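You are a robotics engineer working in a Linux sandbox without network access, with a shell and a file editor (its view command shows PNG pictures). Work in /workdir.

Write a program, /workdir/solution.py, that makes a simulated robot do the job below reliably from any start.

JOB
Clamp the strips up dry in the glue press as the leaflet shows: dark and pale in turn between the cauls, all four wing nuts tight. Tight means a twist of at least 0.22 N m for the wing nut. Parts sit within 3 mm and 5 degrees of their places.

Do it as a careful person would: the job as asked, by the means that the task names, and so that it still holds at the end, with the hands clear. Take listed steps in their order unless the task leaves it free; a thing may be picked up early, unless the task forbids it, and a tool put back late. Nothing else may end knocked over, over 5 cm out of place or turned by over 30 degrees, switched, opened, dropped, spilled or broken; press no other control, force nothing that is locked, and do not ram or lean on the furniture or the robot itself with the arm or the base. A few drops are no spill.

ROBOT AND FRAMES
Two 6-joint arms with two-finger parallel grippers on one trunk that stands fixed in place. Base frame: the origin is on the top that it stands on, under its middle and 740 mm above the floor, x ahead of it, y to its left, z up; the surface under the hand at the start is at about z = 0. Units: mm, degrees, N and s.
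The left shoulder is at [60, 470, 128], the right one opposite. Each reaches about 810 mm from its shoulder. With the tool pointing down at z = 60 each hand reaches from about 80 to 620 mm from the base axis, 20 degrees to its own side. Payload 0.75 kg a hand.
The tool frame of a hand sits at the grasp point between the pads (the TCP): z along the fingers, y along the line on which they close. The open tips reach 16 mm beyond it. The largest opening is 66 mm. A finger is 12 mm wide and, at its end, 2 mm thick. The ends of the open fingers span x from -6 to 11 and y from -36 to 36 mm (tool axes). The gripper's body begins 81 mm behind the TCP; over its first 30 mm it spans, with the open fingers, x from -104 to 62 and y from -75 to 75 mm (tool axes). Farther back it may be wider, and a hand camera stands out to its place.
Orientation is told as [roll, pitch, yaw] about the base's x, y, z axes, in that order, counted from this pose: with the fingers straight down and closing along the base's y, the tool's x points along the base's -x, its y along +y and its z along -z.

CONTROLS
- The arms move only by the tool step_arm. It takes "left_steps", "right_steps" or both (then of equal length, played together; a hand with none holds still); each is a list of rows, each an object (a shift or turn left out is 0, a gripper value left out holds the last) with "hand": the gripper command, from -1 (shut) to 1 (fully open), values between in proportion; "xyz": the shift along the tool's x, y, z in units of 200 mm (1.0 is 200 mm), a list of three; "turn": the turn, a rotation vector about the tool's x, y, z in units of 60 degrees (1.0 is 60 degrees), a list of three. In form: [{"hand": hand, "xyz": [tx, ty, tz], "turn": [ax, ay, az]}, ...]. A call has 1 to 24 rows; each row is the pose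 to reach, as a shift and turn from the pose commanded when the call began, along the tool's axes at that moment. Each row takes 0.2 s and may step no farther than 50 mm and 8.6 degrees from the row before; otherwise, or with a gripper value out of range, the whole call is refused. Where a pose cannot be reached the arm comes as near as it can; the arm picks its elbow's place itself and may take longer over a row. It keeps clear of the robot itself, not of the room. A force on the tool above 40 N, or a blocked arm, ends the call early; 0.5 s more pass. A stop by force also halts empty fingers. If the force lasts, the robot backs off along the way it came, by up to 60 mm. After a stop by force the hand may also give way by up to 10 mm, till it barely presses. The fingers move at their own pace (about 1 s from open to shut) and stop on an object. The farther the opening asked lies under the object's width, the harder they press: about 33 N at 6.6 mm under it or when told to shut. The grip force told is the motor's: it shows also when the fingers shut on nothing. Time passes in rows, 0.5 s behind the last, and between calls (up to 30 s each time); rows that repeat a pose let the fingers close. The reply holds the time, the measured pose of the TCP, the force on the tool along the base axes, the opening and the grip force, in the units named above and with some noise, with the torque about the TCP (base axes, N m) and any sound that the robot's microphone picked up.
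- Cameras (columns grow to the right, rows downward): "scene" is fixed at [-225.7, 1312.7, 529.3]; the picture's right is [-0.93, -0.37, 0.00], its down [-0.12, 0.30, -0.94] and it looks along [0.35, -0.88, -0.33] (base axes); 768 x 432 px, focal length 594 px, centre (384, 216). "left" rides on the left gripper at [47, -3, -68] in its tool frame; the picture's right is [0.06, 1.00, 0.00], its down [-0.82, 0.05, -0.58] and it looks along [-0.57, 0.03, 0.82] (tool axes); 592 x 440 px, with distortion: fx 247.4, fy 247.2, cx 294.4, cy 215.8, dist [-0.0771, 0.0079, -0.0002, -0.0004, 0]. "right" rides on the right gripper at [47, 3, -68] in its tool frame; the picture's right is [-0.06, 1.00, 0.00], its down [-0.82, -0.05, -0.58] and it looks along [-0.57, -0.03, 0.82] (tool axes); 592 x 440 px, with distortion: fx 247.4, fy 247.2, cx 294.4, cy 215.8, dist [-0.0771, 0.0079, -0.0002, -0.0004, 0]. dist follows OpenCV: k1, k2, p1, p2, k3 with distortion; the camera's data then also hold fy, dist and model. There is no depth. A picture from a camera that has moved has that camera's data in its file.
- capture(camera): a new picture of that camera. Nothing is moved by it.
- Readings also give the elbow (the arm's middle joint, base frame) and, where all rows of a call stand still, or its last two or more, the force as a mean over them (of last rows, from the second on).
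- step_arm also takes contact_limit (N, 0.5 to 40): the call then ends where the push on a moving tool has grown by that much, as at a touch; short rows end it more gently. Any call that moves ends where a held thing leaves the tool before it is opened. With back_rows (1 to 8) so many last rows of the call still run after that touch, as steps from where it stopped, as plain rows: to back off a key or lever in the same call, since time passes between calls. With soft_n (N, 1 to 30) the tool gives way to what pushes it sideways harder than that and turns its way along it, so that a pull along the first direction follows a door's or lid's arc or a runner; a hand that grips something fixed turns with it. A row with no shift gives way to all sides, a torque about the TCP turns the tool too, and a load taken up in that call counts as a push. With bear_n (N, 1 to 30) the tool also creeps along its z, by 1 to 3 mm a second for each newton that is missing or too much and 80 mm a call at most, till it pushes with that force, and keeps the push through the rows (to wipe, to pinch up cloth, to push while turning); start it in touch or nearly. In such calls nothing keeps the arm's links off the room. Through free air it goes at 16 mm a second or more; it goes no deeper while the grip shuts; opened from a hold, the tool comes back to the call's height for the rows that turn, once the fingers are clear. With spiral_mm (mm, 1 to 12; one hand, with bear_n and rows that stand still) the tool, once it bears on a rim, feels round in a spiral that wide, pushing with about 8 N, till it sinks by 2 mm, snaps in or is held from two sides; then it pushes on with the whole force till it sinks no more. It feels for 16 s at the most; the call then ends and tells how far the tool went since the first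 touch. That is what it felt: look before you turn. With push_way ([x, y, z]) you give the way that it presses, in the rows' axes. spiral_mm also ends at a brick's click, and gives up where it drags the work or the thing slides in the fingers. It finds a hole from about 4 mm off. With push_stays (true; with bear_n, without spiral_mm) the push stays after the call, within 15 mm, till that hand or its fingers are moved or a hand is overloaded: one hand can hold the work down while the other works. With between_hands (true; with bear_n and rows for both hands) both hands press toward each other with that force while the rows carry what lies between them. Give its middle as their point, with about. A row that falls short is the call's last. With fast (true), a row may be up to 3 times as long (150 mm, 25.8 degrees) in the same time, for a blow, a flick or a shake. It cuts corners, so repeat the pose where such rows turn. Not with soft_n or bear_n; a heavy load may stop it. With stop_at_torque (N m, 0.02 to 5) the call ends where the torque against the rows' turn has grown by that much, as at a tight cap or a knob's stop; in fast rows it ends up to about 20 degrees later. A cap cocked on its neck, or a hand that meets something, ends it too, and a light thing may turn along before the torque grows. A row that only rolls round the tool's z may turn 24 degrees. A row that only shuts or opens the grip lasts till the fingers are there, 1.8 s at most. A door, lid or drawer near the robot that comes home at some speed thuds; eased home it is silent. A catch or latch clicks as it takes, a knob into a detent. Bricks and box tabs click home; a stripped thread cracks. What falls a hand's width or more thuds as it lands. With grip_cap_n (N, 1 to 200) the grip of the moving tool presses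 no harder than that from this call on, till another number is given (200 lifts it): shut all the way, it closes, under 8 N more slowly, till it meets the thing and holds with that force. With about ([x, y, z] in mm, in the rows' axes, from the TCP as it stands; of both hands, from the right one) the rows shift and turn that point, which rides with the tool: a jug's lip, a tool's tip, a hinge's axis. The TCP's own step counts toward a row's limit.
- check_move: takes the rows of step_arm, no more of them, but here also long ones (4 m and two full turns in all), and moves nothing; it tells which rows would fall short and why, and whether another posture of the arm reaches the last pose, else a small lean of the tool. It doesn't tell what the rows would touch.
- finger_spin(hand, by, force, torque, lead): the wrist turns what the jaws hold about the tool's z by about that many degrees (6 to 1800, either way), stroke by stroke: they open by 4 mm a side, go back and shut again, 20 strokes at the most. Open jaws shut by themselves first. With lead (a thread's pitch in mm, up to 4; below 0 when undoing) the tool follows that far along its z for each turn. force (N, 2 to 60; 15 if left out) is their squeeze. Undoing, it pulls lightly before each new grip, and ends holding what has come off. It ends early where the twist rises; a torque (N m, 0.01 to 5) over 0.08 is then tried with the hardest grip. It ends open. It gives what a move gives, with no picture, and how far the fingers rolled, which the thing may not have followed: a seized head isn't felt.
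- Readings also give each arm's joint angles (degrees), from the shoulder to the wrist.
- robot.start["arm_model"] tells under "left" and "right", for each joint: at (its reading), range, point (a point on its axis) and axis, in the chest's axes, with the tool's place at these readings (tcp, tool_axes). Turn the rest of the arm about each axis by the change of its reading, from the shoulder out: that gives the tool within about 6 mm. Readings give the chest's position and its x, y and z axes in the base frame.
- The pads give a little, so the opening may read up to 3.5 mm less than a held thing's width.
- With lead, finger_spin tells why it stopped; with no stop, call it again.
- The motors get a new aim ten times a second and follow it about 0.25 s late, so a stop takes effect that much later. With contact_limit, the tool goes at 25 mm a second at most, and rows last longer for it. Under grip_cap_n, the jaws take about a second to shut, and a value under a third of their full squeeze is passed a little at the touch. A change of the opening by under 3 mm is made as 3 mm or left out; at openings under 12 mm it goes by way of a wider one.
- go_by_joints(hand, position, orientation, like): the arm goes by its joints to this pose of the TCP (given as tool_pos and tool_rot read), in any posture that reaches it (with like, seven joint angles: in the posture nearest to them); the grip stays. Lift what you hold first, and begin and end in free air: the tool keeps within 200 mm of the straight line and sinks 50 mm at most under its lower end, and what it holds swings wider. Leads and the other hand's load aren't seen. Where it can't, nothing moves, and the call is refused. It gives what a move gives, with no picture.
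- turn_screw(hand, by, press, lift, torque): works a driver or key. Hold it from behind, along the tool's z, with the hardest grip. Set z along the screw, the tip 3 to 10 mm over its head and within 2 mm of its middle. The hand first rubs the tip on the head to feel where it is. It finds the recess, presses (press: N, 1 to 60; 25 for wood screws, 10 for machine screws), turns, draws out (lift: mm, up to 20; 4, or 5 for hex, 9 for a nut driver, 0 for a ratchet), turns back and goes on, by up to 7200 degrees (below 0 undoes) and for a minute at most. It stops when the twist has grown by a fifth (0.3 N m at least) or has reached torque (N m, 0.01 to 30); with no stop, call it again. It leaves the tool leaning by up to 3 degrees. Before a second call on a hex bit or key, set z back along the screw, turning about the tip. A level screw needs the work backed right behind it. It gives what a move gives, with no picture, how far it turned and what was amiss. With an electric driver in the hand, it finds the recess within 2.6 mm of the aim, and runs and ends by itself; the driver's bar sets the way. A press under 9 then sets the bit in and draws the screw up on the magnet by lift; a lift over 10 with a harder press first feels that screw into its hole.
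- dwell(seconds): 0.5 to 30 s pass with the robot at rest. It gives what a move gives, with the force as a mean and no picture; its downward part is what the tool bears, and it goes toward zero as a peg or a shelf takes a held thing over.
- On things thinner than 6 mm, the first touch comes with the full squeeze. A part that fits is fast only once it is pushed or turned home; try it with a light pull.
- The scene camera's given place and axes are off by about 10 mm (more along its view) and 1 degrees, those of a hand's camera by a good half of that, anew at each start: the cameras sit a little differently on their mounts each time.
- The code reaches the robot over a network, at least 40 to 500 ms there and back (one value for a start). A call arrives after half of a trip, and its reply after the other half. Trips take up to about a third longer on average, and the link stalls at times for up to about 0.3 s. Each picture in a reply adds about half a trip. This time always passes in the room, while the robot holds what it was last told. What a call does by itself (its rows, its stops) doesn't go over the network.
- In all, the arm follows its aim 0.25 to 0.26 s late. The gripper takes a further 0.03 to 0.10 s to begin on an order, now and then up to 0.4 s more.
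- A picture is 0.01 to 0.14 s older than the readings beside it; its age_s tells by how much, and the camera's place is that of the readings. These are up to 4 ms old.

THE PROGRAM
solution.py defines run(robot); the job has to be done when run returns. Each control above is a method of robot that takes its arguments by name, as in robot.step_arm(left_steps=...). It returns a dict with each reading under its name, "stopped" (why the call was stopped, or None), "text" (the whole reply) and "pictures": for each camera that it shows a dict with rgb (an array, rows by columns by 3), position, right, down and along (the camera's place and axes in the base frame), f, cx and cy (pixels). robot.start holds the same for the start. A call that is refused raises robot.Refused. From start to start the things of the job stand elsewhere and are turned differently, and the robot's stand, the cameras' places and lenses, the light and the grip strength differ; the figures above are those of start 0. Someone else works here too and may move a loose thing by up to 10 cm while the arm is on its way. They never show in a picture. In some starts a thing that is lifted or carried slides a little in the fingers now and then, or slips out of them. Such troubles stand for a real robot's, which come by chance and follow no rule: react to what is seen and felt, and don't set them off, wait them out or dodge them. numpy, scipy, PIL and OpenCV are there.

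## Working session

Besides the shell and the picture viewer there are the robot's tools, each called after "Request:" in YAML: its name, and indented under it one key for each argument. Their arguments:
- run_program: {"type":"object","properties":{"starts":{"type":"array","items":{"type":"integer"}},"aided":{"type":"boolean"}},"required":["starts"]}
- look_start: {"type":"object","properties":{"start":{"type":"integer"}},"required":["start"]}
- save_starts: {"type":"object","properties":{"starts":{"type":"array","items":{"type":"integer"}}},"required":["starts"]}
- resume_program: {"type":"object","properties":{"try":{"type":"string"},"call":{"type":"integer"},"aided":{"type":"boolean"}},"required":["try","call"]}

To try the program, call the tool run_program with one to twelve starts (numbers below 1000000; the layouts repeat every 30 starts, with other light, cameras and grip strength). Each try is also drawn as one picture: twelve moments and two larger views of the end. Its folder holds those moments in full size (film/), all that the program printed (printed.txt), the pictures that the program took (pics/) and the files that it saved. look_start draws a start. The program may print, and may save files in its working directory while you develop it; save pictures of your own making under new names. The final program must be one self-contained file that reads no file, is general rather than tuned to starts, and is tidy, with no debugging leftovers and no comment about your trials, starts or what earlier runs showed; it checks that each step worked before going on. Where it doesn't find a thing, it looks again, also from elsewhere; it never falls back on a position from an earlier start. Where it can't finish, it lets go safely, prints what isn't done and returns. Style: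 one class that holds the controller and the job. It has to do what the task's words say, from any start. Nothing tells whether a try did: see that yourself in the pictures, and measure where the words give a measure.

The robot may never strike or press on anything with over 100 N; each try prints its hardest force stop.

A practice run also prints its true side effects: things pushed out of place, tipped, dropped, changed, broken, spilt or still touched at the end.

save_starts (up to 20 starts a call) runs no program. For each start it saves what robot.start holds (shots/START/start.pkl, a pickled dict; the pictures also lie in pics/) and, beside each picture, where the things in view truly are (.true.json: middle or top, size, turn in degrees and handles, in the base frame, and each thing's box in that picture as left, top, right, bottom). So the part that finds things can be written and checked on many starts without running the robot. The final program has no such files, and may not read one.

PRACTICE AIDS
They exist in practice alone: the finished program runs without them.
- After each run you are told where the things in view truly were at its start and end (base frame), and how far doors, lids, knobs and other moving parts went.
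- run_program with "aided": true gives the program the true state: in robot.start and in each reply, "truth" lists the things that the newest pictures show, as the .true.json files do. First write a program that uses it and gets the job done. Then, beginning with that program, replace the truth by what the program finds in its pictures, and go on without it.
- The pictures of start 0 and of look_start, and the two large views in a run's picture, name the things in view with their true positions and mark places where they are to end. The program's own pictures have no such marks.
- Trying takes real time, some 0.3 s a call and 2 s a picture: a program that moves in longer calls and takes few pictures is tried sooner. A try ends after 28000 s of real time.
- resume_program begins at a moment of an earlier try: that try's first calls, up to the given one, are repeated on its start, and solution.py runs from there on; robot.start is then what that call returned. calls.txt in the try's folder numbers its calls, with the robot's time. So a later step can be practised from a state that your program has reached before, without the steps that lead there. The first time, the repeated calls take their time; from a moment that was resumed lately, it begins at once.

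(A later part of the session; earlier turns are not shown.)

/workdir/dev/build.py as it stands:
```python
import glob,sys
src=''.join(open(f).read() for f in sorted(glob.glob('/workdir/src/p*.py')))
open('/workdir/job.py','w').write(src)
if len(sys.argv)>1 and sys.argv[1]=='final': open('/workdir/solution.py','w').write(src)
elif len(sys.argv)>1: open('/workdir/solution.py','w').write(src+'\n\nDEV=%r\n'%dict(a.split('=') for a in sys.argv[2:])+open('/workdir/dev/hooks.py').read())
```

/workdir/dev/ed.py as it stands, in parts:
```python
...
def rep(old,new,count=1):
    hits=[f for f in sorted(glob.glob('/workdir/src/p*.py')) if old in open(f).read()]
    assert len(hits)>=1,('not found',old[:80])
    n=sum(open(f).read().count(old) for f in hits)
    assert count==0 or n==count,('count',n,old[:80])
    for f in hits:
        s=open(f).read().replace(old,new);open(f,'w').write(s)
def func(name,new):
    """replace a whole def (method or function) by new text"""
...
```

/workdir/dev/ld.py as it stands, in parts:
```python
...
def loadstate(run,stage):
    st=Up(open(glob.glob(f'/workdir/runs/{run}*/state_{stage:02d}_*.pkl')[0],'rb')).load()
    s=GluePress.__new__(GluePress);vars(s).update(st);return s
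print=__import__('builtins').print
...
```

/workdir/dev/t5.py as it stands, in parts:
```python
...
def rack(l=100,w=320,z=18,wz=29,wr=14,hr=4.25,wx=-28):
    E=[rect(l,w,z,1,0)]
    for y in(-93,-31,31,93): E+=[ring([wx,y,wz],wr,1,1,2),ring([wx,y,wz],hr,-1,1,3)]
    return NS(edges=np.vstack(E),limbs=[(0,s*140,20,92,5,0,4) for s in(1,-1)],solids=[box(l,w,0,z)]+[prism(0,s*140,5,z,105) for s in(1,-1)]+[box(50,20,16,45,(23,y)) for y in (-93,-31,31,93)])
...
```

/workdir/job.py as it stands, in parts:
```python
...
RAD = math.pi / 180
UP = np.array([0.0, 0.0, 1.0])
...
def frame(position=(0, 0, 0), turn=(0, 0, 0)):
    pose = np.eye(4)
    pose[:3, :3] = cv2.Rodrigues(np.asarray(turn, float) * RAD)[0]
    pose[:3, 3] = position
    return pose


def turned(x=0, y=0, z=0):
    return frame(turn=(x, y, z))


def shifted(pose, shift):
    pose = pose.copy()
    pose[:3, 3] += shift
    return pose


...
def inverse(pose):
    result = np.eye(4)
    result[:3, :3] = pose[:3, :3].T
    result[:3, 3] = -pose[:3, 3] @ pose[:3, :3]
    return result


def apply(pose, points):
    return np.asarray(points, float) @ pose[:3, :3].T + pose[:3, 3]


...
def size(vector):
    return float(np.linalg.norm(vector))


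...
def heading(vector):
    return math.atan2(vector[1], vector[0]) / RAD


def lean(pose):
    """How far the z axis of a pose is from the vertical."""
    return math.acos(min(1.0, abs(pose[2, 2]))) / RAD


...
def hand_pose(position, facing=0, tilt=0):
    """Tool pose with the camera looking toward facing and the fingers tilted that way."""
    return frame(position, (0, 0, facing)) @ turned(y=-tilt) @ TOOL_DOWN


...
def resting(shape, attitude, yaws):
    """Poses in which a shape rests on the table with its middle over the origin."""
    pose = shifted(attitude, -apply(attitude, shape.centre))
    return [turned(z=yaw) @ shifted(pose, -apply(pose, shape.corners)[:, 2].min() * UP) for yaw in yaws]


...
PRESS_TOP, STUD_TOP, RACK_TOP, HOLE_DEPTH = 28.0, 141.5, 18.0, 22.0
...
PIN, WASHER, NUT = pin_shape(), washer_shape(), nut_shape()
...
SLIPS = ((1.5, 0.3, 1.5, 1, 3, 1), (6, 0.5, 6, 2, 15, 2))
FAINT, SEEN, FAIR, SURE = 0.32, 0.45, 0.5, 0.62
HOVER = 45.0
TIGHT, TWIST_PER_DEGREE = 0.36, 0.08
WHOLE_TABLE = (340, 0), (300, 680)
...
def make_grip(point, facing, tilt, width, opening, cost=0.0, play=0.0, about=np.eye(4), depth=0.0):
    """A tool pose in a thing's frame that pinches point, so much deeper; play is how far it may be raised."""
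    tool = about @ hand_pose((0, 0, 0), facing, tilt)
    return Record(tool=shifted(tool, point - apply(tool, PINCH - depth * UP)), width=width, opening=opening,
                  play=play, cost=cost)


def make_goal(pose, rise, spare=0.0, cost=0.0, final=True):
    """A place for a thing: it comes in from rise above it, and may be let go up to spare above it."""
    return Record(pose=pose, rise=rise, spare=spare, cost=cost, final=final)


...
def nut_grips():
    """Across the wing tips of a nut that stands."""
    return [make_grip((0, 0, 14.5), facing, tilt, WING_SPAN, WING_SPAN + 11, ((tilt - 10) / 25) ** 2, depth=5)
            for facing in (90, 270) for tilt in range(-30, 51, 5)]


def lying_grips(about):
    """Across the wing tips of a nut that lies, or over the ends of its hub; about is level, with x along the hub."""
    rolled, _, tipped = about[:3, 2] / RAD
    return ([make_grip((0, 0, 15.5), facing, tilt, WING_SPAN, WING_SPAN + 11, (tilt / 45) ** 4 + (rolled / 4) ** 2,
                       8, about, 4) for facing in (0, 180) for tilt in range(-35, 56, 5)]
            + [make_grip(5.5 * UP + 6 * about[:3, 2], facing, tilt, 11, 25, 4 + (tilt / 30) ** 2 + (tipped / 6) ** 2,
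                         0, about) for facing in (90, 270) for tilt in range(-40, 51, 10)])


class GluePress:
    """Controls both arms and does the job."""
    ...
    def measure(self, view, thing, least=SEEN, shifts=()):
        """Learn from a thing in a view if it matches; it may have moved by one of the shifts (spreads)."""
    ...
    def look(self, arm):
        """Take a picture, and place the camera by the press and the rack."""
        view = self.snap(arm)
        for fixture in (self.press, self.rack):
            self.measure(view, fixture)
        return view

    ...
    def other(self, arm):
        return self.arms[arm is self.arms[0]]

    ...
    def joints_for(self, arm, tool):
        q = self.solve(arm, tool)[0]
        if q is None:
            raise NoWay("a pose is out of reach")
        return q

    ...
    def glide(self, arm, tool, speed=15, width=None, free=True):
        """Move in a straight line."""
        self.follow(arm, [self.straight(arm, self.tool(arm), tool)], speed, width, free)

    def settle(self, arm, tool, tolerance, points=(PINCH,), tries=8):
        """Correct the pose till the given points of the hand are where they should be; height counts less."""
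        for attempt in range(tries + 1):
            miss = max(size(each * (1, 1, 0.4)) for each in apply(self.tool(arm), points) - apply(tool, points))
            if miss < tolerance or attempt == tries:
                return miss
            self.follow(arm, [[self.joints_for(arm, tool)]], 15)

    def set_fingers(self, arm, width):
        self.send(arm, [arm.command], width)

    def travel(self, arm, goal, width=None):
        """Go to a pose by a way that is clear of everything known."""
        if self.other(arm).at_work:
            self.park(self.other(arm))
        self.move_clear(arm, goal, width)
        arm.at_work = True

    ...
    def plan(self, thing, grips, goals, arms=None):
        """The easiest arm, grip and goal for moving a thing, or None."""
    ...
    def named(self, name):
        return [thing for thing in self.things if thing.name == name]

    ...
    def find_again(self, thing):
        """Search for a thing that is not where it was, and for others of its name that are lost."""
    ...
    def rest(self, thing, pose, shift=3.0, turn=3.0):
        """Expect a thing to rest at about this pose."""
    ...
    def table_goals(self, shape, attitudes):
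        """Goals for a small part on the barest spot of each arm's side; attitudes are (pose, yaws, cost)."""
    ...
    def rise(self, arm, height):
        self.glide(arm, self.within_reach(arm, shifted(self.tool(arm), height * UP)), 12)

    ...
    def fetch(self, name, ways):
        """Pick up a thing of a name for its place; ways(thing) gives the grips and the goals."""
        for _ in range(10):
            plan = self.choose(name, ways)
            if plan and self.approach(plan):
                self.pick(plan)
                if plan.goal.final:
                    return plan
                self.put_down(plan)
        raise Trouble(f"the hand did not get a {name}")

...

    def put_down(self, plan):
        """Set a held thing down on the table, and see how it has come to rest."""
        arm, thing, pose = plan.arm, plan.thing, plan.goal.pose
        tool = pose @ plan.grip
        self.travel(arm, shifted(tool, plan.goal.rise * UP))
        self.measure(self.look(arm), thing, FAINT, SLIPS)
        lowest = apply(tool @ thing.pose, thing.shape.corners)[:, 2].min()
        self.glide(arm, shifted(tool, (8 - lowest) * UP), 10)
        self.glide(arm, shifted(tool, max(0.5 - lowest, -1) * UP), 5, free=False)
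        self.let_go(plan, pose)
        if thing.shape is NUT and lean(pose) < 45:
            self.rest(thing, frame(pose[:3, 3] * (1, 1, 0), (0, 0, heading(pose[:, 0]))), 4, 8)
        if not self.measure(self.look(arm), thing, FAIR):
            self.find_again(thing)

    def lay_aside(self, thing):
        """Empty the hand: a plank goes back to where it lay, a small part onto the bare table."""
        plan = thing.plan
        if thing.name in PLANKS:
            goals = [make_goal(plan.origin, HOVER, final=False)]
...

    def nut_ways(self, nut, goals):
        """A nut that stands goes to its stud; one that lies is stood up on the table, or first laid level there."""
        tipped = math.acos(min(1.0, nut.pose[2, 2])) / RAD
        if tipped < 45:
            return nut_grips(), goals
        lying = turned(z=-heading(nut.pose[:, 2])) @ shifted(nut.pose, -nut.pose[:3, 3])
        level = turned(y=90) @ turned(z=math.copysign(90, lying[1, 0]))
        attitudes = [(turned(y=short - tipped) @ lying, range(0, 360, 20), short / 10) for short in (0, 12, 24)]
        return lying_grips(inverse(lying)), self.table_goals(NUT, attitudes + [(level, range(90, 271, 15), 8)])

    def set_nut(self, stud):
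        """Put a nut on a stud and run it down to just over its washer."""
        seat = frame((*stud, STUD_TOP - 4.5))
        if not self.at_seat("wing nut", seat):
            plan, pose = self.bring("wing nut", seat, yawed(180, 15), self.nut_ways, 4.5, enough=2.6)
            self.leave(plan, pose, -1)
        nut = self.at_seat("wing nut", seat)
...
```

View /workdir/v/m.png

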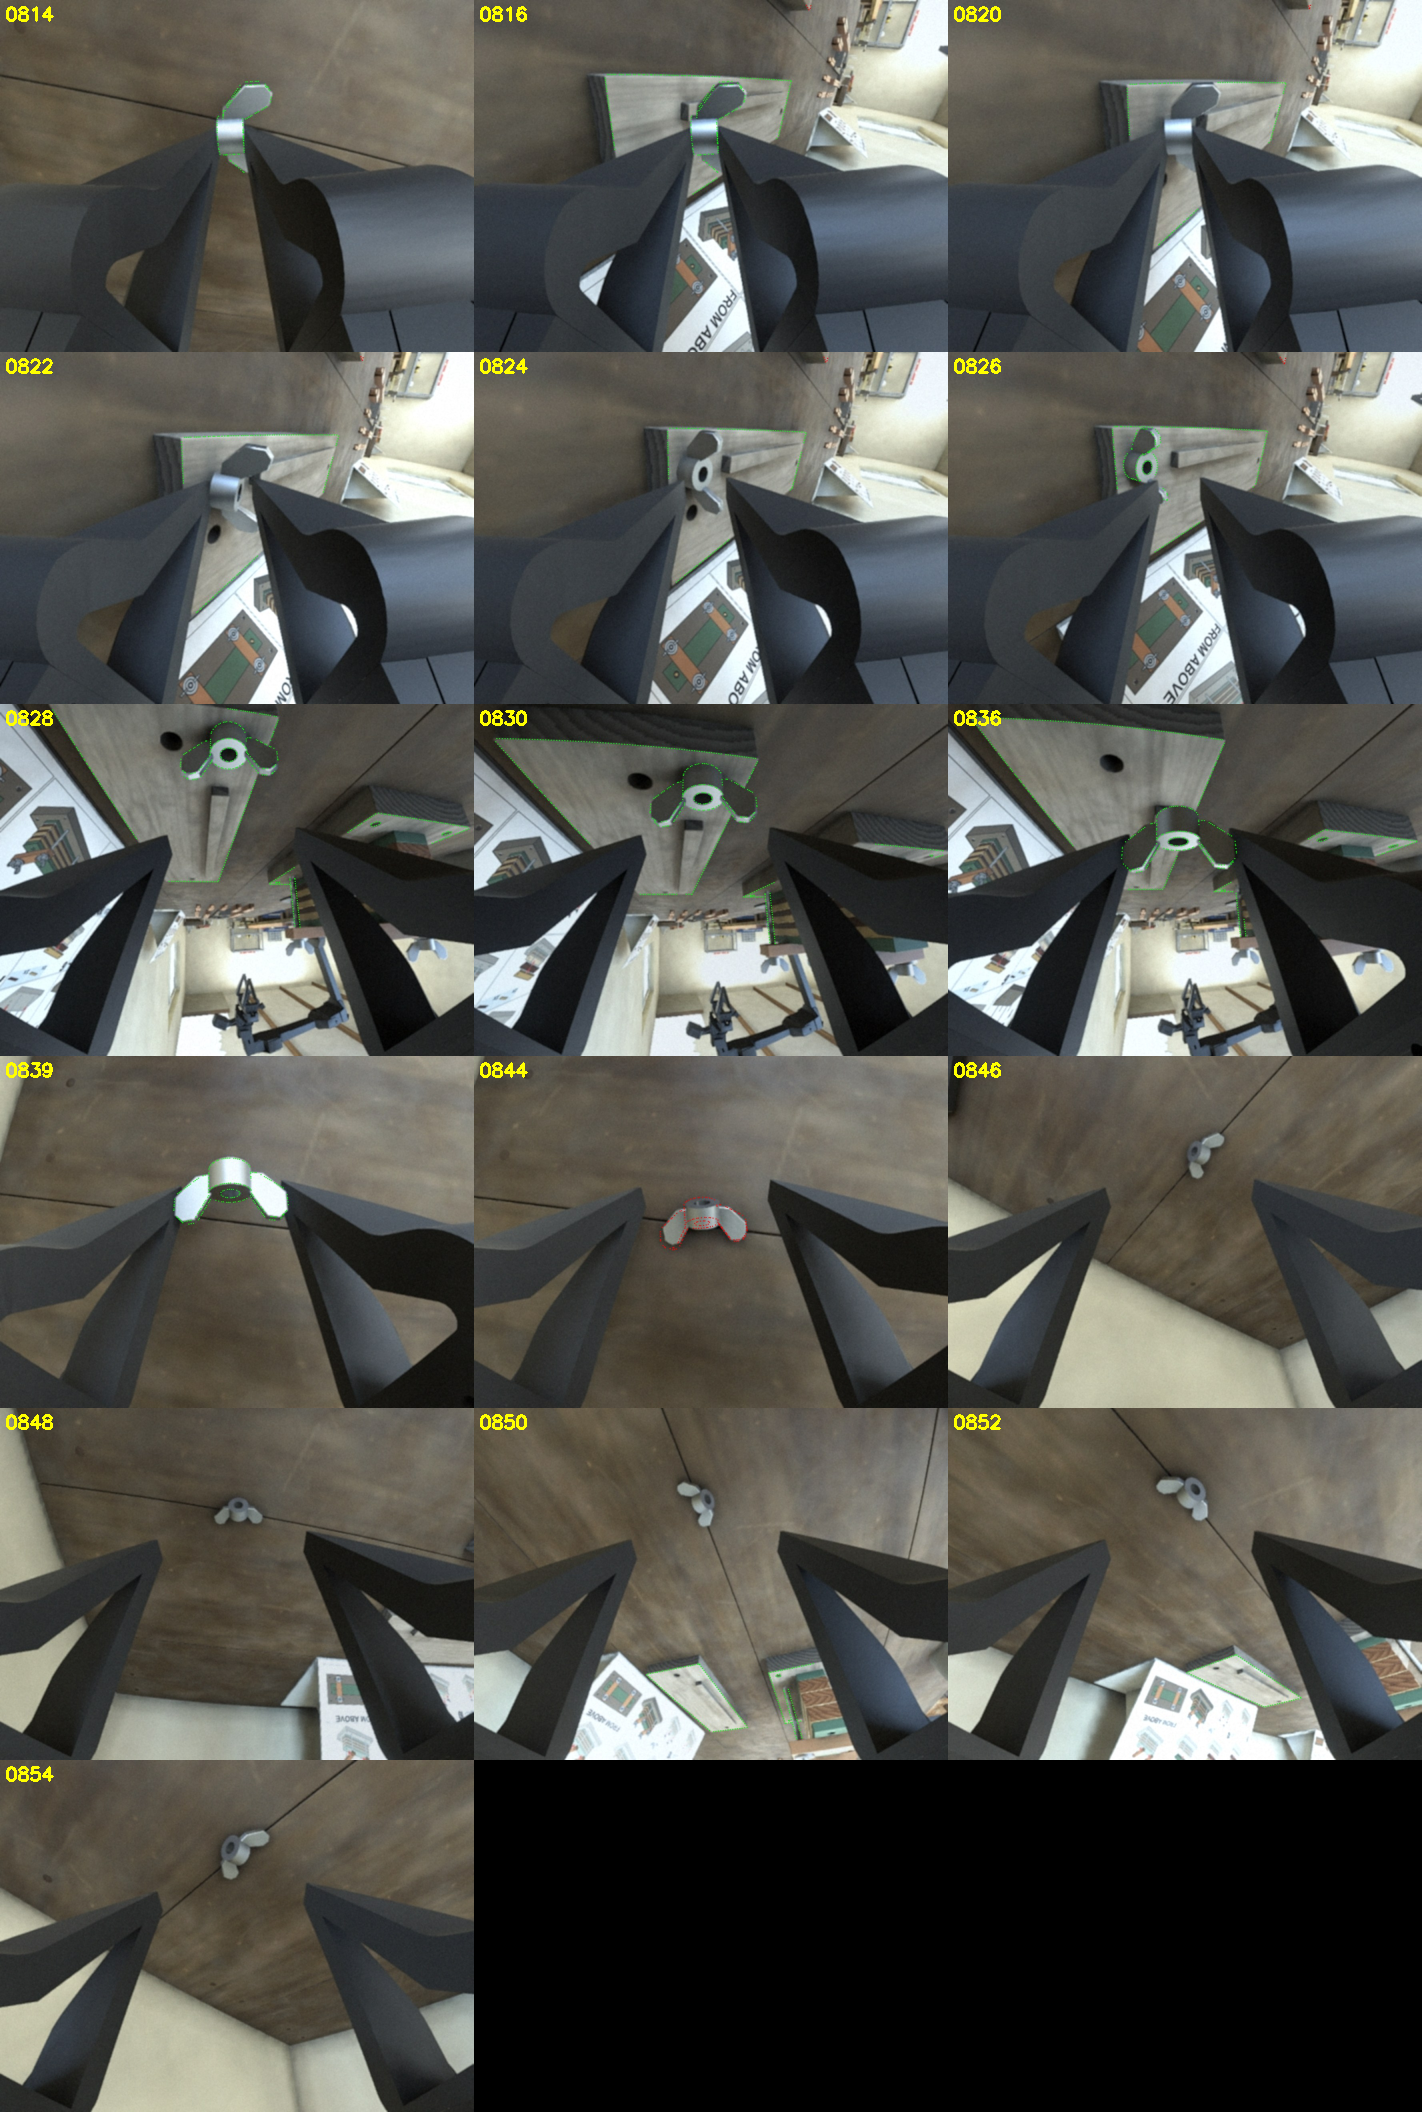

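```bash
cd /workdir/dev; cat ed.py; cat ld.py; cat mk.py
python3 - <<'E'
from ed import *
func('p9_job','nut_ways','''    def nut_ways(self, nut, goals):
        """A nut that stands goes to its stud; one that lies is first stood up, or else taken to the bare table."""
        tipped = math.acos(min(1.0, nut.pose[2, 2])) / RAD
        if tipped < 45:
            return nut_grips(), goals
        lying = turned(z=-heading(nut.pose[:, 2])) @ shifted(nut.pose, -nut.pose[:3, 3])
        goals = self.table_goals(NUT, [(turned(y=short - tipped) @ lying, range(0, 360, 20), cost)
                                       for short, cost in ((0, 0), (12, 1), (24, 2), (ASLANT, 4), (80, 30))])
        # Past the ends of the rack the hand can lean far enough to set down a nut that it holds by the hub.
        for x, side in itertools.product((-28, 22), (1, -1)):
            spot = self.rack.pose @ frame((x, side * 133, RACK_TOP), (0, 0, -90 * side))
            if all(size(other.pose[:3, 3] - spot[:3, 3]) > 55 for other in self.named("wing nut") if other is not nut):
                goals += [make_goal(spot @ pose, 35, 0, 2 * math.cos(spin * RAD) ** 2, False) for spin in range(0, 360, 15)
                          for pose in resting(NUT, turned(y=ASLANT) @ turned(z=spin), range(-60, 61, 15))]
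        return lying_grips(inverse(lying)), goals
''')
rep('p3_state','''            + [make_grip(5.5 * UP + 6 * about[:3, 2], facing, tilt, 11, 25, 4 + (tilt / 30) ** 2 + (tipped / 6) ** 2,
                         0, about) for facing in (90, 270) for tilt in range(-40, 51, 10)])''','''            + [make_grip(5.5 * UP + 7 * about[:3, 2], facing, tilt, 11, 19, (tilt / 30) ** 2 + (tipped / 6) ** 2,
                         0, about) for facing in (90, 270) for tilt in range(-40, 51, 10)])''')
rep('p3_state','HOVER = 45.0\n','HOVER, ASLANT = 45.0, 35.0\n')
func('p8_handle','put_down','''    def put_down(self, plan):
        """Set a held thing down on the table or the rack, and see how it has come to rest."""
        arm, thing, pose = plan.arm, plan.thing, plan.goal.pose
        tool, level = pose @ plan.grip, self.level(pose[:3, 3])
        self.travel(arm, shifted(tool, plan.goal.rise * UP))
        self.measure(self.look(arm), thing, FAINT, SLIPS)
        tool = shifted(tool, max(level - apply(tool @ thing.pose, thing.shape.corners)[:, 2].min(), -1.5) * UP)
        self.glide(arm, shifted(tool, 8 * UP), 10)
        self.settle(arm, shifted(tool, 8 * UP), 1.5, tries=2)
        self.glide(arm, shifted(tool, -0.5 * UP), 5, free=False)
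        self.set_fingers(arm, plan.opening)
        self.rest(thing, pose)
        if thing.shape is NUT and lean(pose) < 45:
            self.rest(thing, frame((*pose[:2, 3], level), (0, 0, heading(pose[:, 0]))), 4, 8)
        self.glide(arm, self.tool(arm) @ frame((0, 0, -22)), 6)
        self.rise(arm, 20)
        if not self.measure(self.look(arm), thing, FAIR):
            self.find_again(thing)
''')
E
python3 build.py dev
cat > t_nut.py <<'E'
from ld import *
import time,sys
s=loadstate('/workdir/runs/030_start6/state_21_800.pkl')
nut=[t for t in s.named('wing nut') if not t.placed][0]
s.things=[t for t in s.things if t.name!='wing nut' or t.placed or t is nut]
print(s.rack.pose[:3,3], heading(s.rack.pose[:,0]), [t.name for t in s.things if not t.placed])
for a in s.arms: a.q=s.joints_for(a,hand_pose((320,a.side*460,280))); a.at_work=False
rng=np.random.default_rng(int(sys.argv[1]))
for k in range(int(sys.argv[2])):
    x=rng.uniform(15,48); y=rng.choice([93,31,-31,-93])+rng.uniform(-10,10); yaw=rng.uniform(0,360); tip,roll=[(90,19),(90,-19),(90,19),(90,-19),(120,0)][rng.integers(5)]
    p=resting(NUT,turned(x=tip)@turned(z=roll),[yaw])[0]
    nut.pose=s.rack.pose@shifted(p,(x,y,RACK_TOP))
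    t=time.time(); pl=GluePress.plan(s,nut,*s.nut_ways(nut,[]))
    print('x %.0f y %.0f axis %.0f tip %d roll %d'%(x,y,heading(nut.pose[:,2]),tip,roll), end=' -> ')
    if pl: print(pl.arm.name,'w',pl.width,'cost %.1f gap %.1f'%(pl.cost,pl.gap),'pick lean %.0f'%lean(nut.pose@pl.grip),'goal',pl.goal.pose[:3,3].round(),'lean %.0f hand %.0f'%(lean(pl.goal.pose),lean(pl.goal.pose@pl.grip)),'%.1fs'%(time.time()-t))
    else: print(None)
E
python3 t_nut.py 0 25
```

```text
import glob
def rep(old,new,count=1):
    hits=[f for f in sorted(glob.glob('/workdir/src/p*.py')) if old in open(f).read()]
    assert len(hits)>=1,('not found',old[:80])
    n=sum(open(f).read().count(old) for f in hits)
    assert count==0 or n==count,('count',n,old[:80])
    for f in hits:
        s=open(f).read().replace(old,new);open(f,'w').write(s)
def func(name,new):
    """replace a whole def (method or function) by new text"""
    import re
    for f in sorted(glob.glob('/workdir/src/p*.py')):
        s=open(f).read();m=re.search(r'^( *)(@staticmethod\n *)?def '+name+r'\(',s,re.M)
        if m:
            ind=len(m.group(1));L=s[m.start():].split('\n');k=2 if m.group(2) else 1
            while k<len(L) and (not L[k].strip() or len(L[k])-len(L[k].lstrip())>ind):k+=1
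            tail='\n'.join(L[k:]);new=new.strip('\n')
            open(f,'w').write(s[:m.start()]+(new+('\n\n' if ind and (tail.startswith(' ') or not tail) else '\n\n\n') if new else '')+tail);return
    raise KeyError(name)
import sys,os,glob
src=''.join(open(f).read() for f in sorted(glob.glob('/workdir/src/p*.py')))
DEV={}
exec(src); exec(open('/workdir/dev/hooks.py').read())
def load(run,call):
    st,v=Up(open(glob.glob(f'/workdir/runs/{run}*/views/{call:04d}.pkl')[0],'rb')).load()
    s=GluePress.__new__(GluePress);vars(s).update(st);return s,v
def loadstate(run,stage):
    st=Up(open(glob.glob(f'/workdir/runs/{run}*/state_{stage:02d}_*.pkl')[0],'rb')).load()
    s=GluePress.__new__(GluePress);vars(s).update(st);return s
print=__import__('builtins').print
def draw(s,v,thing,pose,k=4,pad=25,box=None):
    m=s.marks(v,thing,pose,np.zeros(3));off,st=s.probe(m,3);sh=st*np.exp(-.5*(off/.7)**2);f=sh.sum(1);q=f/(f+.15)*st.max(1)
    x0,y0=np.maximum(m.pixels.min(0)-pad,0).astype(int);x1,y1=(m.pixels.max(0)+pad).astype(int)
    if box: x0,y0,x1,y1=box
    im=cv2.resize(np.ascontiguousarray(v.rgb[y0:y1,x0:x1,::-1]),None,fx=k,fy=k,interpolation=cv2.INTER_CUBIC)
    for u,a in zip((m.pixels-(x0,y0)+.5)*k-.5,q): cv2.circle(im,(int(u[0]*16),int(u[1]*16)),24,(0,int(255*min(1,2*a)),int(255*min(1,2-2*a))),-1,cv2.LINE_AA,4)
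    return im
def show(ims,cols=99):
    h=max(i.shape[0] for i in ims);w=max(i.shape[1] for i in ims);cols=min(cols,len(ims))
    I=[np.pad(i,((0,h-i.shape[0]),(0,w-i.shape[1]),(0,0))) for i in ims]
    while len(I)%cols:I.append(0*I[0])
    cv2.imwrite('/workdir/v/m.png',np.vstack([np.hstack(I[i:i+cols]) for i in range(0,len(I),cols)]))
from ld import *
run,call,stage=sys.argv[1],int(sys.argv[2]),int(sys.argv[3])
st,v=Up(open(glob.glob(f'/workdir/runs/{run}*/views/{call:04d}.pkl')[0],'rb')).load()
f=glob.glob(f'/workdir/runs/{run}*')[0]+f'/state_{stage:02d}_{call}.pkl'
with open(f,'wb') as fh: Pk(fh).dump(st)
print(f)Traceback (most recent call last):
  File "<stdin>", line 2, in <module>
TypeError: func() takes 2 positional arguments but 3 were given
Traceback (most recent call last):
  File "/workdir/dev/t_nut.py", line 3, in <module>
    s=loadstate('/workdir/runs/030_start6/state_21_800.pkl')
TypeError: loadstate() missing 1 required positional argument: 'stage'
```

```bash
cd /workdir/dev; 
python3 - <<'E'
from ed import *
func('nut_ways','''    def nut_ways(self, nut, goals):
        """A nut that stands goes to its stud; one that lies is first stood up, or else taken to the bare table."""
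        tipped = math.acos(min(1.0, nut.pose[2, 2])) / RAD
        if tipped < 45:
            return nut_grips(), goals
        lying = turned(z=-heading(nut.pose[:, 2])) @ shifted(nut.pose, -nut.pose[:3, 3])
        goals = self.table_goals(NUT, [(turned(y=short - tipped) @ lying, range(0, 360, 20), cost)
                                       for short, cost in ((0, 0), (12, 1), (24, 2), (ASLANT, 4), (80, 30))])
        # Past the ends of the rack the hand can lean far enough to set down a nut that it holds by the hub.
        for x, side in itertools.product((-28, 22), (1, -1)):
            spot = self.rack.pose @ frame((x, side * 133, RACK_TOP), (0, 0, -90 * side))
            if all(size(other.pose[:3, 3] - spot[:3, 3]) > 55 for other in self.named("wing nut") if other is not nut):
                goals += [make_goal(spot @ pose, 35, 0, 2 * math.cos(spin * RAD) ** 2, False) for spin in range(0, 360, 15)
                          for pose in resting(NUT, turned(y=ASLANT) @ turned(z=spin), range(-60, 61, 15))]
        return lying_grips(inverse(lying)), goals
''')
rep('''            + [make_grip(5.5 * UP + 6 * about[:3, 2], facing, tilt, 11, 25, 4 + (tilt / 30) ** 2 + (tipped / 6) ** 2,
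                         0, about) for facing in (90, 270) for tilt in range(-40, 51, 10)])''','''            + [make_grip(5.5 * UP + 7 * about[:3, 2], facing, tilt, 11, 19, (tilt / 30) ** 2 + (tipped / 6) ** 2,
                         0, about) for facing in (90, 270) for tilt in range(-40, 51, 10)])''')
rep('HOVER = 45.0\n','HOVER, ASLANT = 45.0, 35.0\n')
func('put_down','''    def put_down(self, plan):
        """Set a held thing down on the table or the rack, and see how it has come to rest."""
        arm, thing, pose = plan.arm, plan.thing, plan.goal.pose
        tool, level = pose @ plan.grip, self.level(pose[:3, 3])
        self.travel(arm, shifted(tool, plan.goal.rise * UP))
        self.measure(self.look(arm), thing, FAINT, SLIPS)
        tool = shifted(tool, max(level - apply(tool @ thing.pose, thing.shape.corners)[:, 2].min(), -1.5) * UP)
        self.glide(arm, shifted(tool, 8 * UP), 10)
        self.settle(arm, shifted(tool, 8 * UP), 1.5, tries=2)
        self.glide(arm, shifted(tool, -0.5 * UP), 5, free=False)
        self.set_fingers(arm, plan.opening)
        self.rest(thing, pose)
        if thing.shape is NUT and lean(pose) < 45:
            self.rest(thing, frame((*pose[:2, 3], level), (0, 0, heading(pose[:, 0]))), 4, 8)
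        self.glide(arm, self.tool(arm) @ frame((0, 0, -22)), 6)
        self.rise(arm, 20)
        if not self.measure(self.look(arm), thing, FAIR):
            self.find_again(thing)
''')
E
python3 build.py dev
sed -i "s#loadstate('/workdir/runs/030_start6/state_21_800.pkl')#loadstate('030',21)#" t_nut.py
python3 t_nut.py 0 25
```

```text
[492.13 -12.34   0.29] 1.023611310783257 ['press', 'rack', 'wing nut', 'leaflet']
x 36 y -40 axis -83 tip 90 roll -19 -> right w 11 cost 6.6 gap 8.7 pick lean 30 goal [ 468. -152.   23.] lean 35 hand 57 1.4s
x 42 y -29 axis 174 tip 120 roll 0 -> right w 46.0 cost 6.1 gap 1.9 pick lean 35 goal [ 470. -151.   23.] lean 35 hand 50 2.8s
x 33 y -25 axis -88 tip 120 roll 0 -> right w 46.0 cost 6.0 gap 2.0 pick lean 45 goal [ 471. -150.   23.] lean 35 hand 40 2.3s
x 43 y -26 axis -26 tip 90 roll 19 -> right w 11 cost 5.8 gap 9.2 pick lean 30 goal [ 468. -152.   23.] lean 35 hand 56 0.9s
x 43 y 89 axis 63 tip 90 roll 19 -> left w 11 cost 5.8 gap 9.5 pick lean 20 goal [463. 127.  23.] lean 35 hand 56 0.8s
x 16 y 96 axis 144 tip 90 roll 19 -> right w 11 cost 8.2 gap 8.6 pick lean 50 goal [ 470. -151.   23.] lean 35 hand 58 0.9s
x 35 y -83 axis -96 tip 90 roll -19 -> right w 11 cost 6.1 gap 9.5 pick lean 20 goal [ 470. -151.   23.] lean 35 hand 56 1.7s
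x 38 y -89 axis 51 tip 90 roll -19 -> right w 11 cost 8.0 gap 8.9 pick lean 30 goal [ 468. -152.   23.] lean 35 hand 56 1.0s
x 19 y -30 axis 23 tip 90 roll -19 -> left w 11 cost 7.0 gap 8.4 pick lean 40 goal [465. 126.  23.] lean 35 hand 55 0.8s
x 31 y -22 axis 40 tip 120 roll 0 -> left w 11 cost 55.5 gap 9.3 pick lean 40 goal [361. 404.   9.] lean 80 hand 54 0.2s
x 34 y 33 axis 33 tip 90 roll -19 -> left w 11 cost 5.5 gap 8.8 pick lean 30 goal [465. 126.  23.] lean 35 hand 56 0.7s
x 28 y 26 axis 135 tip 120 roll 0 -> left w 46.0 cost 4.7 gap 2.0 pick lean 40 goal [466. 125.  23.] lean 35 hand 45 0.9s
x 18 y 37 axis -3 tip 120 roll 0 -> left w 11 cost 55.5 gap 9.9 pick lean 30 goal [359. 407.   9.] lean 80 hand 48 0.2s
x 44 y 90 axis -35 tip 90 roll 19 -> right w 11 cost 8.3 gap 8.5 pick lean 50 goal [ 468. -152.   23.] lean 35 hand 57 0.3s
x 30 y -98 axis -70 tip 90 roll -19 -> right w 11 cost 5.3 gap 9.7 pick lean 20 goal [ 470. -151.   23.] lean 35 hand 56 1.6s
x 28 y -101 axis 120 tip 90 roll 19 -> right w 11 cost 4.3 gap 9.5 pick lean 20 goal [ 471. -150.   23.] lean 35 hand 58 0.7s
x 25 y -99 axis -110 tip 90 roll -19 -> right w 11 cost 5.9 gap 9.6 pick lean 20 goal [ 513. -151.   23.] lean 35 hand 58 1.7s
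x 27 y -28 axis -115 tip 90 roll 19 -> left w 11 cost 6.2 gap 8.4 pick lean 40 goal [466. 125.  23.] lean 35 hand 58 1.1s
x 30 y 31 axis 64 tip 120 roll 0 -> left w 11 cost 54.7 gap 9.6 pick lean 30 goal [361. 400.   9.] lean 80 hand 48 0.2s
x 35 y 40 axis 77 tip 120 roll 0 -> left w 11 cost 55.1 gap 9.8 pick lean 30 goal [361. 400.   9.] lean 80 hand 48 0.4s
x 40 y 32 axis -166 tip 90 roll 19 -> left w 11 cost 5.9 gap 9.0 pick lean 30 goal [465. 126.  23.] lean 35 hand 56 1.2s
x 29 y 35 axis -113 tip 90 roll -19 -> left w 11 cost 5.2 gap 8.8 pick lean 30 goal [466. 125.  23.] lean 35 hand 57 1.0s
x 19 y 102 axis -101 tip 90 roll -19 -> left w 11 cost 4.6 gap 10.8 pick lean 10 goal [467. 124.  23.] lean 35 hand 60 0.9s
x 15 y 103 axis -104 tip 120 roll 0 -> right w 46.0 cost 7.7 gap 1.5 pick lean 55 goal [ 471. -150.   23.] lean 35 hand 30 1.6s
x 20 y -23 axis -153 tip 120 roll 0 -> right w 46.0 cost 5.6 gap 1.4 pick lean 40 goal [ 470. -151.   23.] lean 35 hand 45 2.4s
```

```bash
cd /workdir/dev; 
python3 - <<'E'
from ed import *
rep('''facing, tilt, 11, 19, (tilt / 30) ** 2 + (tipped / 6) ** 2,
                         0, about) for facing''','''facing, tilt, 11, 19 + abs(tipped) / 3,
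                         (tilt / 30) ** 2 + (tipped / 6) ** 2, 0, about)
               for facing''')
E
python3 mk.py 033 854 21; python3 build.py dev resume=/workdir/runs/033_start6/state_21_854.pkl recover=1
```

```text
/workdir/runs/033_start6/state_21_854.pkl
```

Request:
resume_program:
  try: "033_start6"
  call: 854

```text
start 6: the program ran to its end; ended at 4318 s after 830 calls; force stops 0; side effects: none; picture: runs/034_start6/film.png
truly, at the start (base frame, mm): green caul middle [281.0, 189.0, 6.0], turned -1.0 degrees; dark strip middle [269.0, 263.0, 5.0], turned 6.0 degrees; pale strip middle [318.0, -271.0, 5.0], turned -2.0 degrees; dark strip middle [338.0, 334.0, 5.0], turned 0.0 degrees; pale strip middle [338.0, -334.0, 5.0], turned 0.0 degrees; dark strip middle [383.0, 498.0, 5.0], turned -28.0 degrees; pale strip middle [314.0, -464.0, 5.0], turned 135.0 degrees; green caul middle [298.0, -194.0, 6.0], turned -3.0 degrees; cross batten middle [407.0, 74.0, 8.0], turned -83.0 degrees; cross batten middle [389.0, -65.0, 8.0], turned -72.0 degrees; guide pin middle [500.0, 128.0, 54.0], turned -89.0 degrees; guide pin middle [506.0, -152.0, 54.0], turned -89.0 degrees; wide washer middle [473.0, 81.0, 28.0], turned -89.0 degrees; wide washer middle [475.0, 19.0, 28.0], turned -89.0 degrees; wide washer middle [476.0, -43.0, 28.0], turned -89.0 degrees; wide washer middle [477.0, -105.0, 28.0], turned -89.0 degrees
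truly, at the end (base frame, mm): green caul middle [293.0, 0.0, 34.0], turned -90.0 degrees; dark strip middle [292.0, 1.0, 45.0], turned -90.0 degrees; pale strip middle [293.0, 0.0, 54.0], turned 90.0 degrees; dark strip middle [293.0, -1.0, 64.0], turned -90.0 degrees; pale strip middle [293.0, -1.0, 74.0], turned 90.0 degrees; dark strip middle [292.0, 0.0, 84.0], turned -90.0 degrees; pale strip middle [293.0, -1.0, 94.0], turned -90.0 degrees; green caul middle [292.0, 0.0, 105.0], turned 90.0 degrees; cross batten middle [293.0, -65.0, 119.0], turned 0.0 degrees; cross batten middle [293.0, 63.0, 119.0], turned 180.0 degrees; guide pin middle [293.0, 88.0, 57.0], turned -56.0 degrees; wide washer middle [251.0, 63.0, 128.0], turned -28.0 degrees; wide washer middle [335.0, 63.0, 128.0], turned -16.0 degrees; wide washer middle [335.0, -64.0, 128.0], turned -152.0 degrees; wing nut middle [251.0, -64.0, 141.0], turned -49.0 degrees; wing nut middle [251.0, 64.0, 141.0], turned 42.0 degrees
found wing nut 866 moved [6.32 0.51 4.49] lean 59 placed False
   [1035] !! stopped in row 10 (left hand): the held thing left the tool; the commanded pose is now the measured one | []
Trying again, as the wing nut is not seen on its stud.
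Trying again, as a wing nut is lost.
Trying again, as a wing nut is lost.
Trying again, as a wing nut is lost.
Trying again, as a wing nut is lost.
   [1680] !! stopped in row 9 (right hand): the arm was blocked (upper arm on something outside); the commanded pose is now | []
Not done, as the right arm was stopped: tightening.
end: stage 23 call 1684 pics 300 wall 5500 cpu 4392
```

```bash
cd /workdir; grep -v "identify\|settle" runs/034_start6/log.txt | cut -c1-200 | head -150
```

```text
   [854] recover
   [856] find_again wing nut [ 338.85 -401.97    8.86]
found wing nut 866 moved [6.32 0.51 4.49] lean 59 placed False
== stage 22 persist ['set_nut', (42, -64)] call 866 wall 78 cpu 62
   [866] plan wing nut: right cost 2.3 gap 4.8 fall 0 open 57.0 | at [ 366. -398.   15.] lean 35 q6 1 str 435 -> at [ 470. -152.   45.] lean 51 q6 -117 str 530 (0.3s)
   [869] see wing nut: ok 0.63 n126 twist [ 0.15 -0.02 -0.54  1.23  0.27 -0.52]
   [871] see wing nut: ok 0.66 n156 twist [ 0.14 -0.07 -0.32 -0.13 -0.05  0.  ]
   [875] grip 43.9 force 24.4
   [877] see wing nut held: ok 0.55*/0.55/0.56 n180 twist [-0.66 -0.11  0.13  0.07 -0.39 -0.24]
   [880] see wing nut held: ok 0.55*/0.58/0.58 n183 twist [ 0.18 -0.37  0.14 -0.02  0.16  0.16]
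   [886] see wing nut: ok 0.62 n174 twist [ 1.49 -1.81 -0.18  0.31  0.26  0.33]
   [886] plan wing nut: right cost 0.6 gap 4.9 fall 0.0 open 57.0 | at [ 470. -150.   40.] lean 5 q6 -88 str 533 -> at [326. -62. 159.] lean 5 q6 -4 str 525 (0.2s)
   [888] see wing nut: ok 0.66 n134 twist [ 0.33 -0.71 -0.11  0.   -0.06 -0.32]
   [890] see wing nut: ok 0.58 n165 twist [-0.06  0.14 -0.05 -0.1   0.04 -0.04]
   [895] grip 43.9 force 24.8
   [897] see wing nut held: ok 0.70*/0.73/0.74 n184 twist [ 0.89 -2.35 -3.81  0.38 -1.    0.26]
   [899] see wing nut held: ok 0.64*/0.66/0.66 n179 twist [ 0.06  0.11 -0.48  0.23 -0.16 -0.28]
   [901] see wing nut held: ok 0.64*/0.65/0.64 n180 twist [-0.01  0.07 -0.25  0.1  -0.22 -0.18]
   [908] see wing nut held: ok 0.68*/0.69/0.68 n178 twist [ 0.01  0.03 -0.13  0.07 -0.15 -0.13]
   [910] see wing nut held: ok 0.49/0.66*/0.67 n181 twist [-0.3  -0.49  0.02 -4.44  2.58  0.07]
   [910] poke False off [ 1.59  1.68 -0.99] lean 3.6
   [913] see wing nut held: ok 0.70*/0.70/0.70 n183 twist [ 0.04 -0.02 -0.03 -0.14  0.19  0.1 ]
   [916] see wing nut held: ok 0.68*/0.67/0.69 n185 twist [ 0.02  0.01 -0.03 -0.02  0.03  0.02]
   [919] see wing nut held: ok 0.61*/0.61/0.63 n184 twist [ 0.    0.02 -0.01  0.2  -0.09 -0.02]
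   [919] poke True off [-0.22  0.11 -4.27] lean 0.2
   [924] see washer: ok 0.62 n37 twist [-0.56  0.24  0.09  0.02  0.09 -0.01]
   [924] see wing nut: ok 0.64*/0.65 n182 twist [ 0.06  0.28  0.17  1.02 -0.56 -0.14]
   [925] nut [ 42.02 -63.74 137.15] head 150 lean 1.1 q6 -4 right
   [926] grip 43.9 force 25.1
   [928] turn 180 went 166 True drag 0.15 [0.15]
   [930] see washer: ok 0.71 n37 twist [-0.07  0.11  0.15 -0.05  0.09 -0.01]
   [930] see wing nut: ok 0.65*/0.65 n186 twist [-0.02 -0.08  0.16 -0.22 -0.28  0.21]
   [932] nut [ 41.99 -63.78 136.72] head -16 lean 1.1 q6 -18 right
   [933] grip 42.4 force 25.2
   [935] turn 180 went 179 True drag 0.14500000000000002 [0.14]
   [937] see washer: ok 0.69 n36 twist [-0.06  0.01 -0.03  0.05  0.2  -0.  ]
   [937] see wing nut: ok 0.67*/0.67 n184 twist [-0.06  0.06  0.11 -0.01  0.31  0.11]
   [939] nut [ 41.93 -63.74 136.19] head 165 lean 0.9 q6 -19 right
   [940] grip 42.4 force 25.0
   [942] turn 180 went 180 True drag 0.14 [0.12]
   [944] see washer: ok 0.71 n38 twist [-0.12  0.14  0.09 -0.02  0.07 -0.01]
   [944] see wing nut: ok 0.65*/0.64 n190 twist [ 0.03 -0.05 -0.14  0.28  0.36  0.4 ]
   [945] nut [ 41.93 -63.74 135.46] head -15 lean 1.0 q6 -20 right
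   [946] grip 43.9 force 25.0
   [948] turn 180 went 180 True drag 0.135 [0.13]
   [951] see washer: ok 0.65 n35 twist [ 0.   -0.04  0.09 -0.02  0.12  0.  ]
   [951] see wing nut: ok 0.64*/0.65 n177 twist [-0.06  0.04  0.   -0.1  -0.31  0.  ]
   [954] nut [ 41.89 -63.72 134.85] head 166 lean 1.0 q6 -20 right
   [955] grip 43.9 force 25.1
   [957] turn 180 went 180 True drag 0.13 [0.12]
   [959] see washer: ok 0.75 n36 twist [-0.02  0.05  0.16 -0.07  0.09 -0.  ]
   [959] see wing nut: ok 0.65*/0.65 n188 twist [ 0.01 -0.01  0.1  -0.09 -0.35 -0.11]
   [960] nut [ 41.9  -63.72 134.31] head -14 lean 1.2 q6 -20 right
   [961] grip 42.4 force 25.2
   [963] turn 180 went 180 True drag 0.135 [0.16]
   [965] see washer: ok 0.64 n36 twist [-0.03  0.07  0.1  -0.04  0.11 -0.  ]
   [965] see wing nut: ok 0.65*/0.66 n186 twist [ 0.02 -0.04  0.01 -0.24  0.22  0.19]
   [967] nut [ 41.91 -63.75 133.7 ] head 166 lean 0.8 q6 -21 right
   [968] grip 42.4 force 25.0
   [970] turn 180 went 179 True drag 0.14 [0.19]
   [972] see washer: ok 0.68 n36 twist [ 0.04 -0.01  0.11 -0.03  0.1   0.  ]
   [972] see wing nut: ok 0.62*/0.63 n192 twist [-0.03 -0.02 -0.    0.13  0.26  0.22]
   [975] nut [ 41.89 -63.77 133.08] head -13 lean 0.8 q6 -22 right
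   [976] grip 43.9 force 24.8
   [978] turn 180 went 180 True drag 0.14500000000000002 [0.15]
   [980] see washer: ok 0.71 n34 twist [ 0.03  0.02  0.19 -0.09  0.06 -0.  ]
   [980] see wing nut: ok 0.67*/0.66 n180 twist [-0.01 -0.04 -0.04  0.08 -0.16 -0.1 ]
   [981] nut [ 41.89 -63.79 132.44] head 168 lean 1.0 q6 -21 right
   [982] grip 43.9 force 25.0
   [984] turn 180 went 180 True drag 0.15 [0.18]
   [986] see washer: ok 0.74 n35 twist [-0.07  0.19  0.2  -0.11 -0.02 -0.01]
   [986] see wing nut: ok 0.65*/0.65 n191 twist [-0.02 -0.16  0.03 -0.05  0.23 -0.17]
   [987] nut [ 41.86 -63.9  131.85] head -12 lean 0.8 q6 -22 right
   [988] grip 43.9 force 24.9
   [990] turn 61 went 60 True drag 0.14500000000000002 [0.13]
   [992] see washer: ok 0.76 n32 twist [-0.23 -0.11  0.3   0.07 -0.13 -0.03]
   [992] see wing nut: ok 0.65*/0.65 n183 twist [-0.24 -0.15  0.34 -0.38  0.56 -0.53]
   [993] nut [ 41.65 -64.03 131.94] head -72 lean 0.5 q6 -142 right
   [994] grip 43.9 force 25.0
   [996] turn 84 went 83 True drag 0.14 [0.14]
   [998] see washer: ok 0.67 n33 twist [-0.08  0.23  0.19 -0.08 -0.07  0.  ]
   [998] see wing nut: ok 0.64*/0.66 n181 twist [-0.16 -0.01 -0.23  0.32 -0.14  0.91]
   [999] nut [ 41.51 -64.02 131.47] head -155 lean 0.7 q6 -60 right
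== stage 23 persist ['tighten'] call 999 wall 211 cpu 77
   [1003] see washer: ok 0.76 n36 twist [-0.01 -0.19  0.53  0.15  0.12  0.01]
   [1003] see wing nut: ok 0.69*/0.70 n191 twist [-0.15  0.03  0.18  0.05  0.1  -0.12]
   [1005] nut [-41.22  64.08 131.7 ] head 61 lean 1.4 q6 36 left
   [1006] grip 43.9 force 24.9
   [1008] turn 180 went 179 True drag 0.16 [0.16]
   [1010] see washer: ok 0.87 n35 twist [-0.02 -0.34  0.22  0.08  0.02  0.01]
   [1010] see wing nut: ok 0.69*/0.70 n187 twist [-0.01  0.26  0.07 -0.05 -0.05 -0.19]
   [1011] nut [-41.23  64.26 131.15] head -118 lean 1.5 q6 36 left
   [1012] grip 42.6 force 24.7
   [1014] turn 180 went 179 True drag 0.16 [0.16]
   [1016] see washer: ok 0.87 n35 twist [ 0.06 -0.37  0.42  0.08  0.07  0.01]
   [1016] see wing nut: ok 0.73*/0.72 n191 twist [-0.22  0.07  0.24 -0.13  0.3  -0.48]
   [1017] nut [-41.4   64.29 130.72] head 62 lean 1.3 q6 37 left
   [1018] grip 43.9 force 25.1
   [1020] turn 180 went 180 True drag 0.16 [0.22]
   [1022] see washer: ok 0.63 n36 twist [-0.25 -0.14 -0.16  0.08 -0.03  0.02]
   [1022] see wing nut: ok 0.69*/0.70 n190 twist [ 0.13 -0.03  0.47  0.    0.23 -0.31]
   [1024] nut [-41.32  64.25 130.44] head -118 lean 1.1 q6 37 left
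   [1025] grip 43.9 force 25.4
   [1027] turn 180 went 180 True drag 0.16 [0.27]
   [1030] see washer: ok 0.54 n34 twist [-0.46 -0.1  -0.49  0.14 -0.19  0.03]
   [1030] see wing nut: ok 0.70*/0.71 n178 twist [ 0.21 -0.03  0.57 -0.05  0.33 -0.15]
   [1033] nut [-41.18  64.22 130.21] head 62 lean 1.0 q6 37 left
   [1034] grip 43.9 force 25.1
   [1035] !! stopped in row 10 (left hand): the held thing left the tool; the commanded pose is now the measured one | []
   [1036] turn 180 went 74 False drag 0.16 [inf]
   [1039] see washer: ok 0.68 n33 twist [-0.25 -0.16  0.09 -0.05  0.04  0.02]
   [1039] see wing nut: ok 0.71*/0.72 n171 twist [-0.02  0.02  0.02 -0.06  0.3   0.38]
   [1040] nut [ 41.6   64.44 131.66] head 5 lean 1.0 q6 151 left
   [1041] grip 42.4 force 25.0
   [1043] turn 180 went 179 True drag 0.16 [0.25]
   [1045] see washer: ok 0.76 n38 twist [-0.18 -0.01  0.12 -0.06 -0.09  0.01]
   [1045] see wing nut: ok 0.70*/0.70 n199 twist [-0.08 -0.13 -0.01  0.29  0.06  0.29]
   [1048] nut [ 41.52  64.34 131.03] head -174 lean 1.2 q6 152 left
   [1049] grip 43.9 force 24.8
   [1051] turn 180 went 180 True drag 0.16 [0.34]
   [1053] see washer: ok 0.81 n35 twist [ 0.09 -0.16 -0.04  0.04 -0.01  0.01]
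   [1053] see wing nut: ok 0.72*/0.72 n167 twist [-0.23  0.27  0.04  0.01  0.28  0.78]
   [1054] nut [ 41.35  64.52 130.47] head 7 lean 1.1 q6 153 left
   [1055] grip 43.9 force 25.2
   [1056] -- stopped in row 15 (left hand): the torque grew by the amount asked; the commanded pose is now the measured one | []
   [1057] turn 180 went 100 False drag 0.16 [inf]
   [1060] see washer: ok 0.61 n35 twist [ 0.31 -0.44 -0.36  0.2   0.11  0.04]
   [1060] see wing nut: ok 0.64*/0.64 n181 twist [-0.14  0.3   0.33 -0.11 -0.02  0.  ]
   [1061] nut [-42.47 -63.4  131.84] head 16 lean 0.5 q6 -41 right
   [1062] grip 42.6 force 24.7
   [1064] turn 180 went 180 True drag 0.16 [0.19]
   [1066] see washer: ok 0.60 n37 twist [ 0.2   0.12  0.06 -0.    0.08  0.01]
   [1066] see wing nut: ok 0.66*/0.66 n189 twist [-0.06 -0.29 -0.2   0.07  0.12  0.22]
   [1067] nut [-42.5  -63.61 131.06] head -164 lean 0.6 q6 -40 right
   [1068] grip 43.9 force 25.2
   [1070] turn 180 went 180 True drag 0.16 [0.13]
   [1072] see washer: ok 0.52 n35 twist [ 0.23 -0.02  0.09 -0.02  0.12  0.02]
   [1072] see wing nut: ok 0.66*/0.67 n184 twist [ 0.08 -0.04 -0.04  0.23 -0.57 -1.03]
   [1074] nut [-42.42 -63.64 130.4 ] head 15 lean 0.8 q6 -40 right
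   [1075] grip 43.9 force 25.1
   [1077] turn 180 went 179 True drag 0.16 [0.15]
   [1079] see washer: ok 0.72 n35 twist [-0.03  0.16  0.16 -0.04 -0.07 -0.01]
   [1079] see wing nut: ok 0.66*/0.66 n162 twist [-0.02  0.06 -0.26  0.29  0.48  0.13]
   [1080] nut [-42.44 -63.59 129.58] head -164 lean 1.1 q6 -41 right
   [1081] grip 42.4 force 24.8
   [1083] turn 180 went 179 True drag 0.16 [0.24]
   [1085] see washer: ok 0.67 n36 twist [-0.25 -0.12 -0.11  0.03 -0.08 -0.02]
   [1085] see wing nut: ok 0.66*/0.66 n173 twist [ 0.17  0.14  0.35 -0.52  0.35  1.18]
   [1086] nut [-42.34 -63.49 129.21] head 18 lean 0.8 q6 -43 right
   [1087] grip 42.6 force 25.0
```

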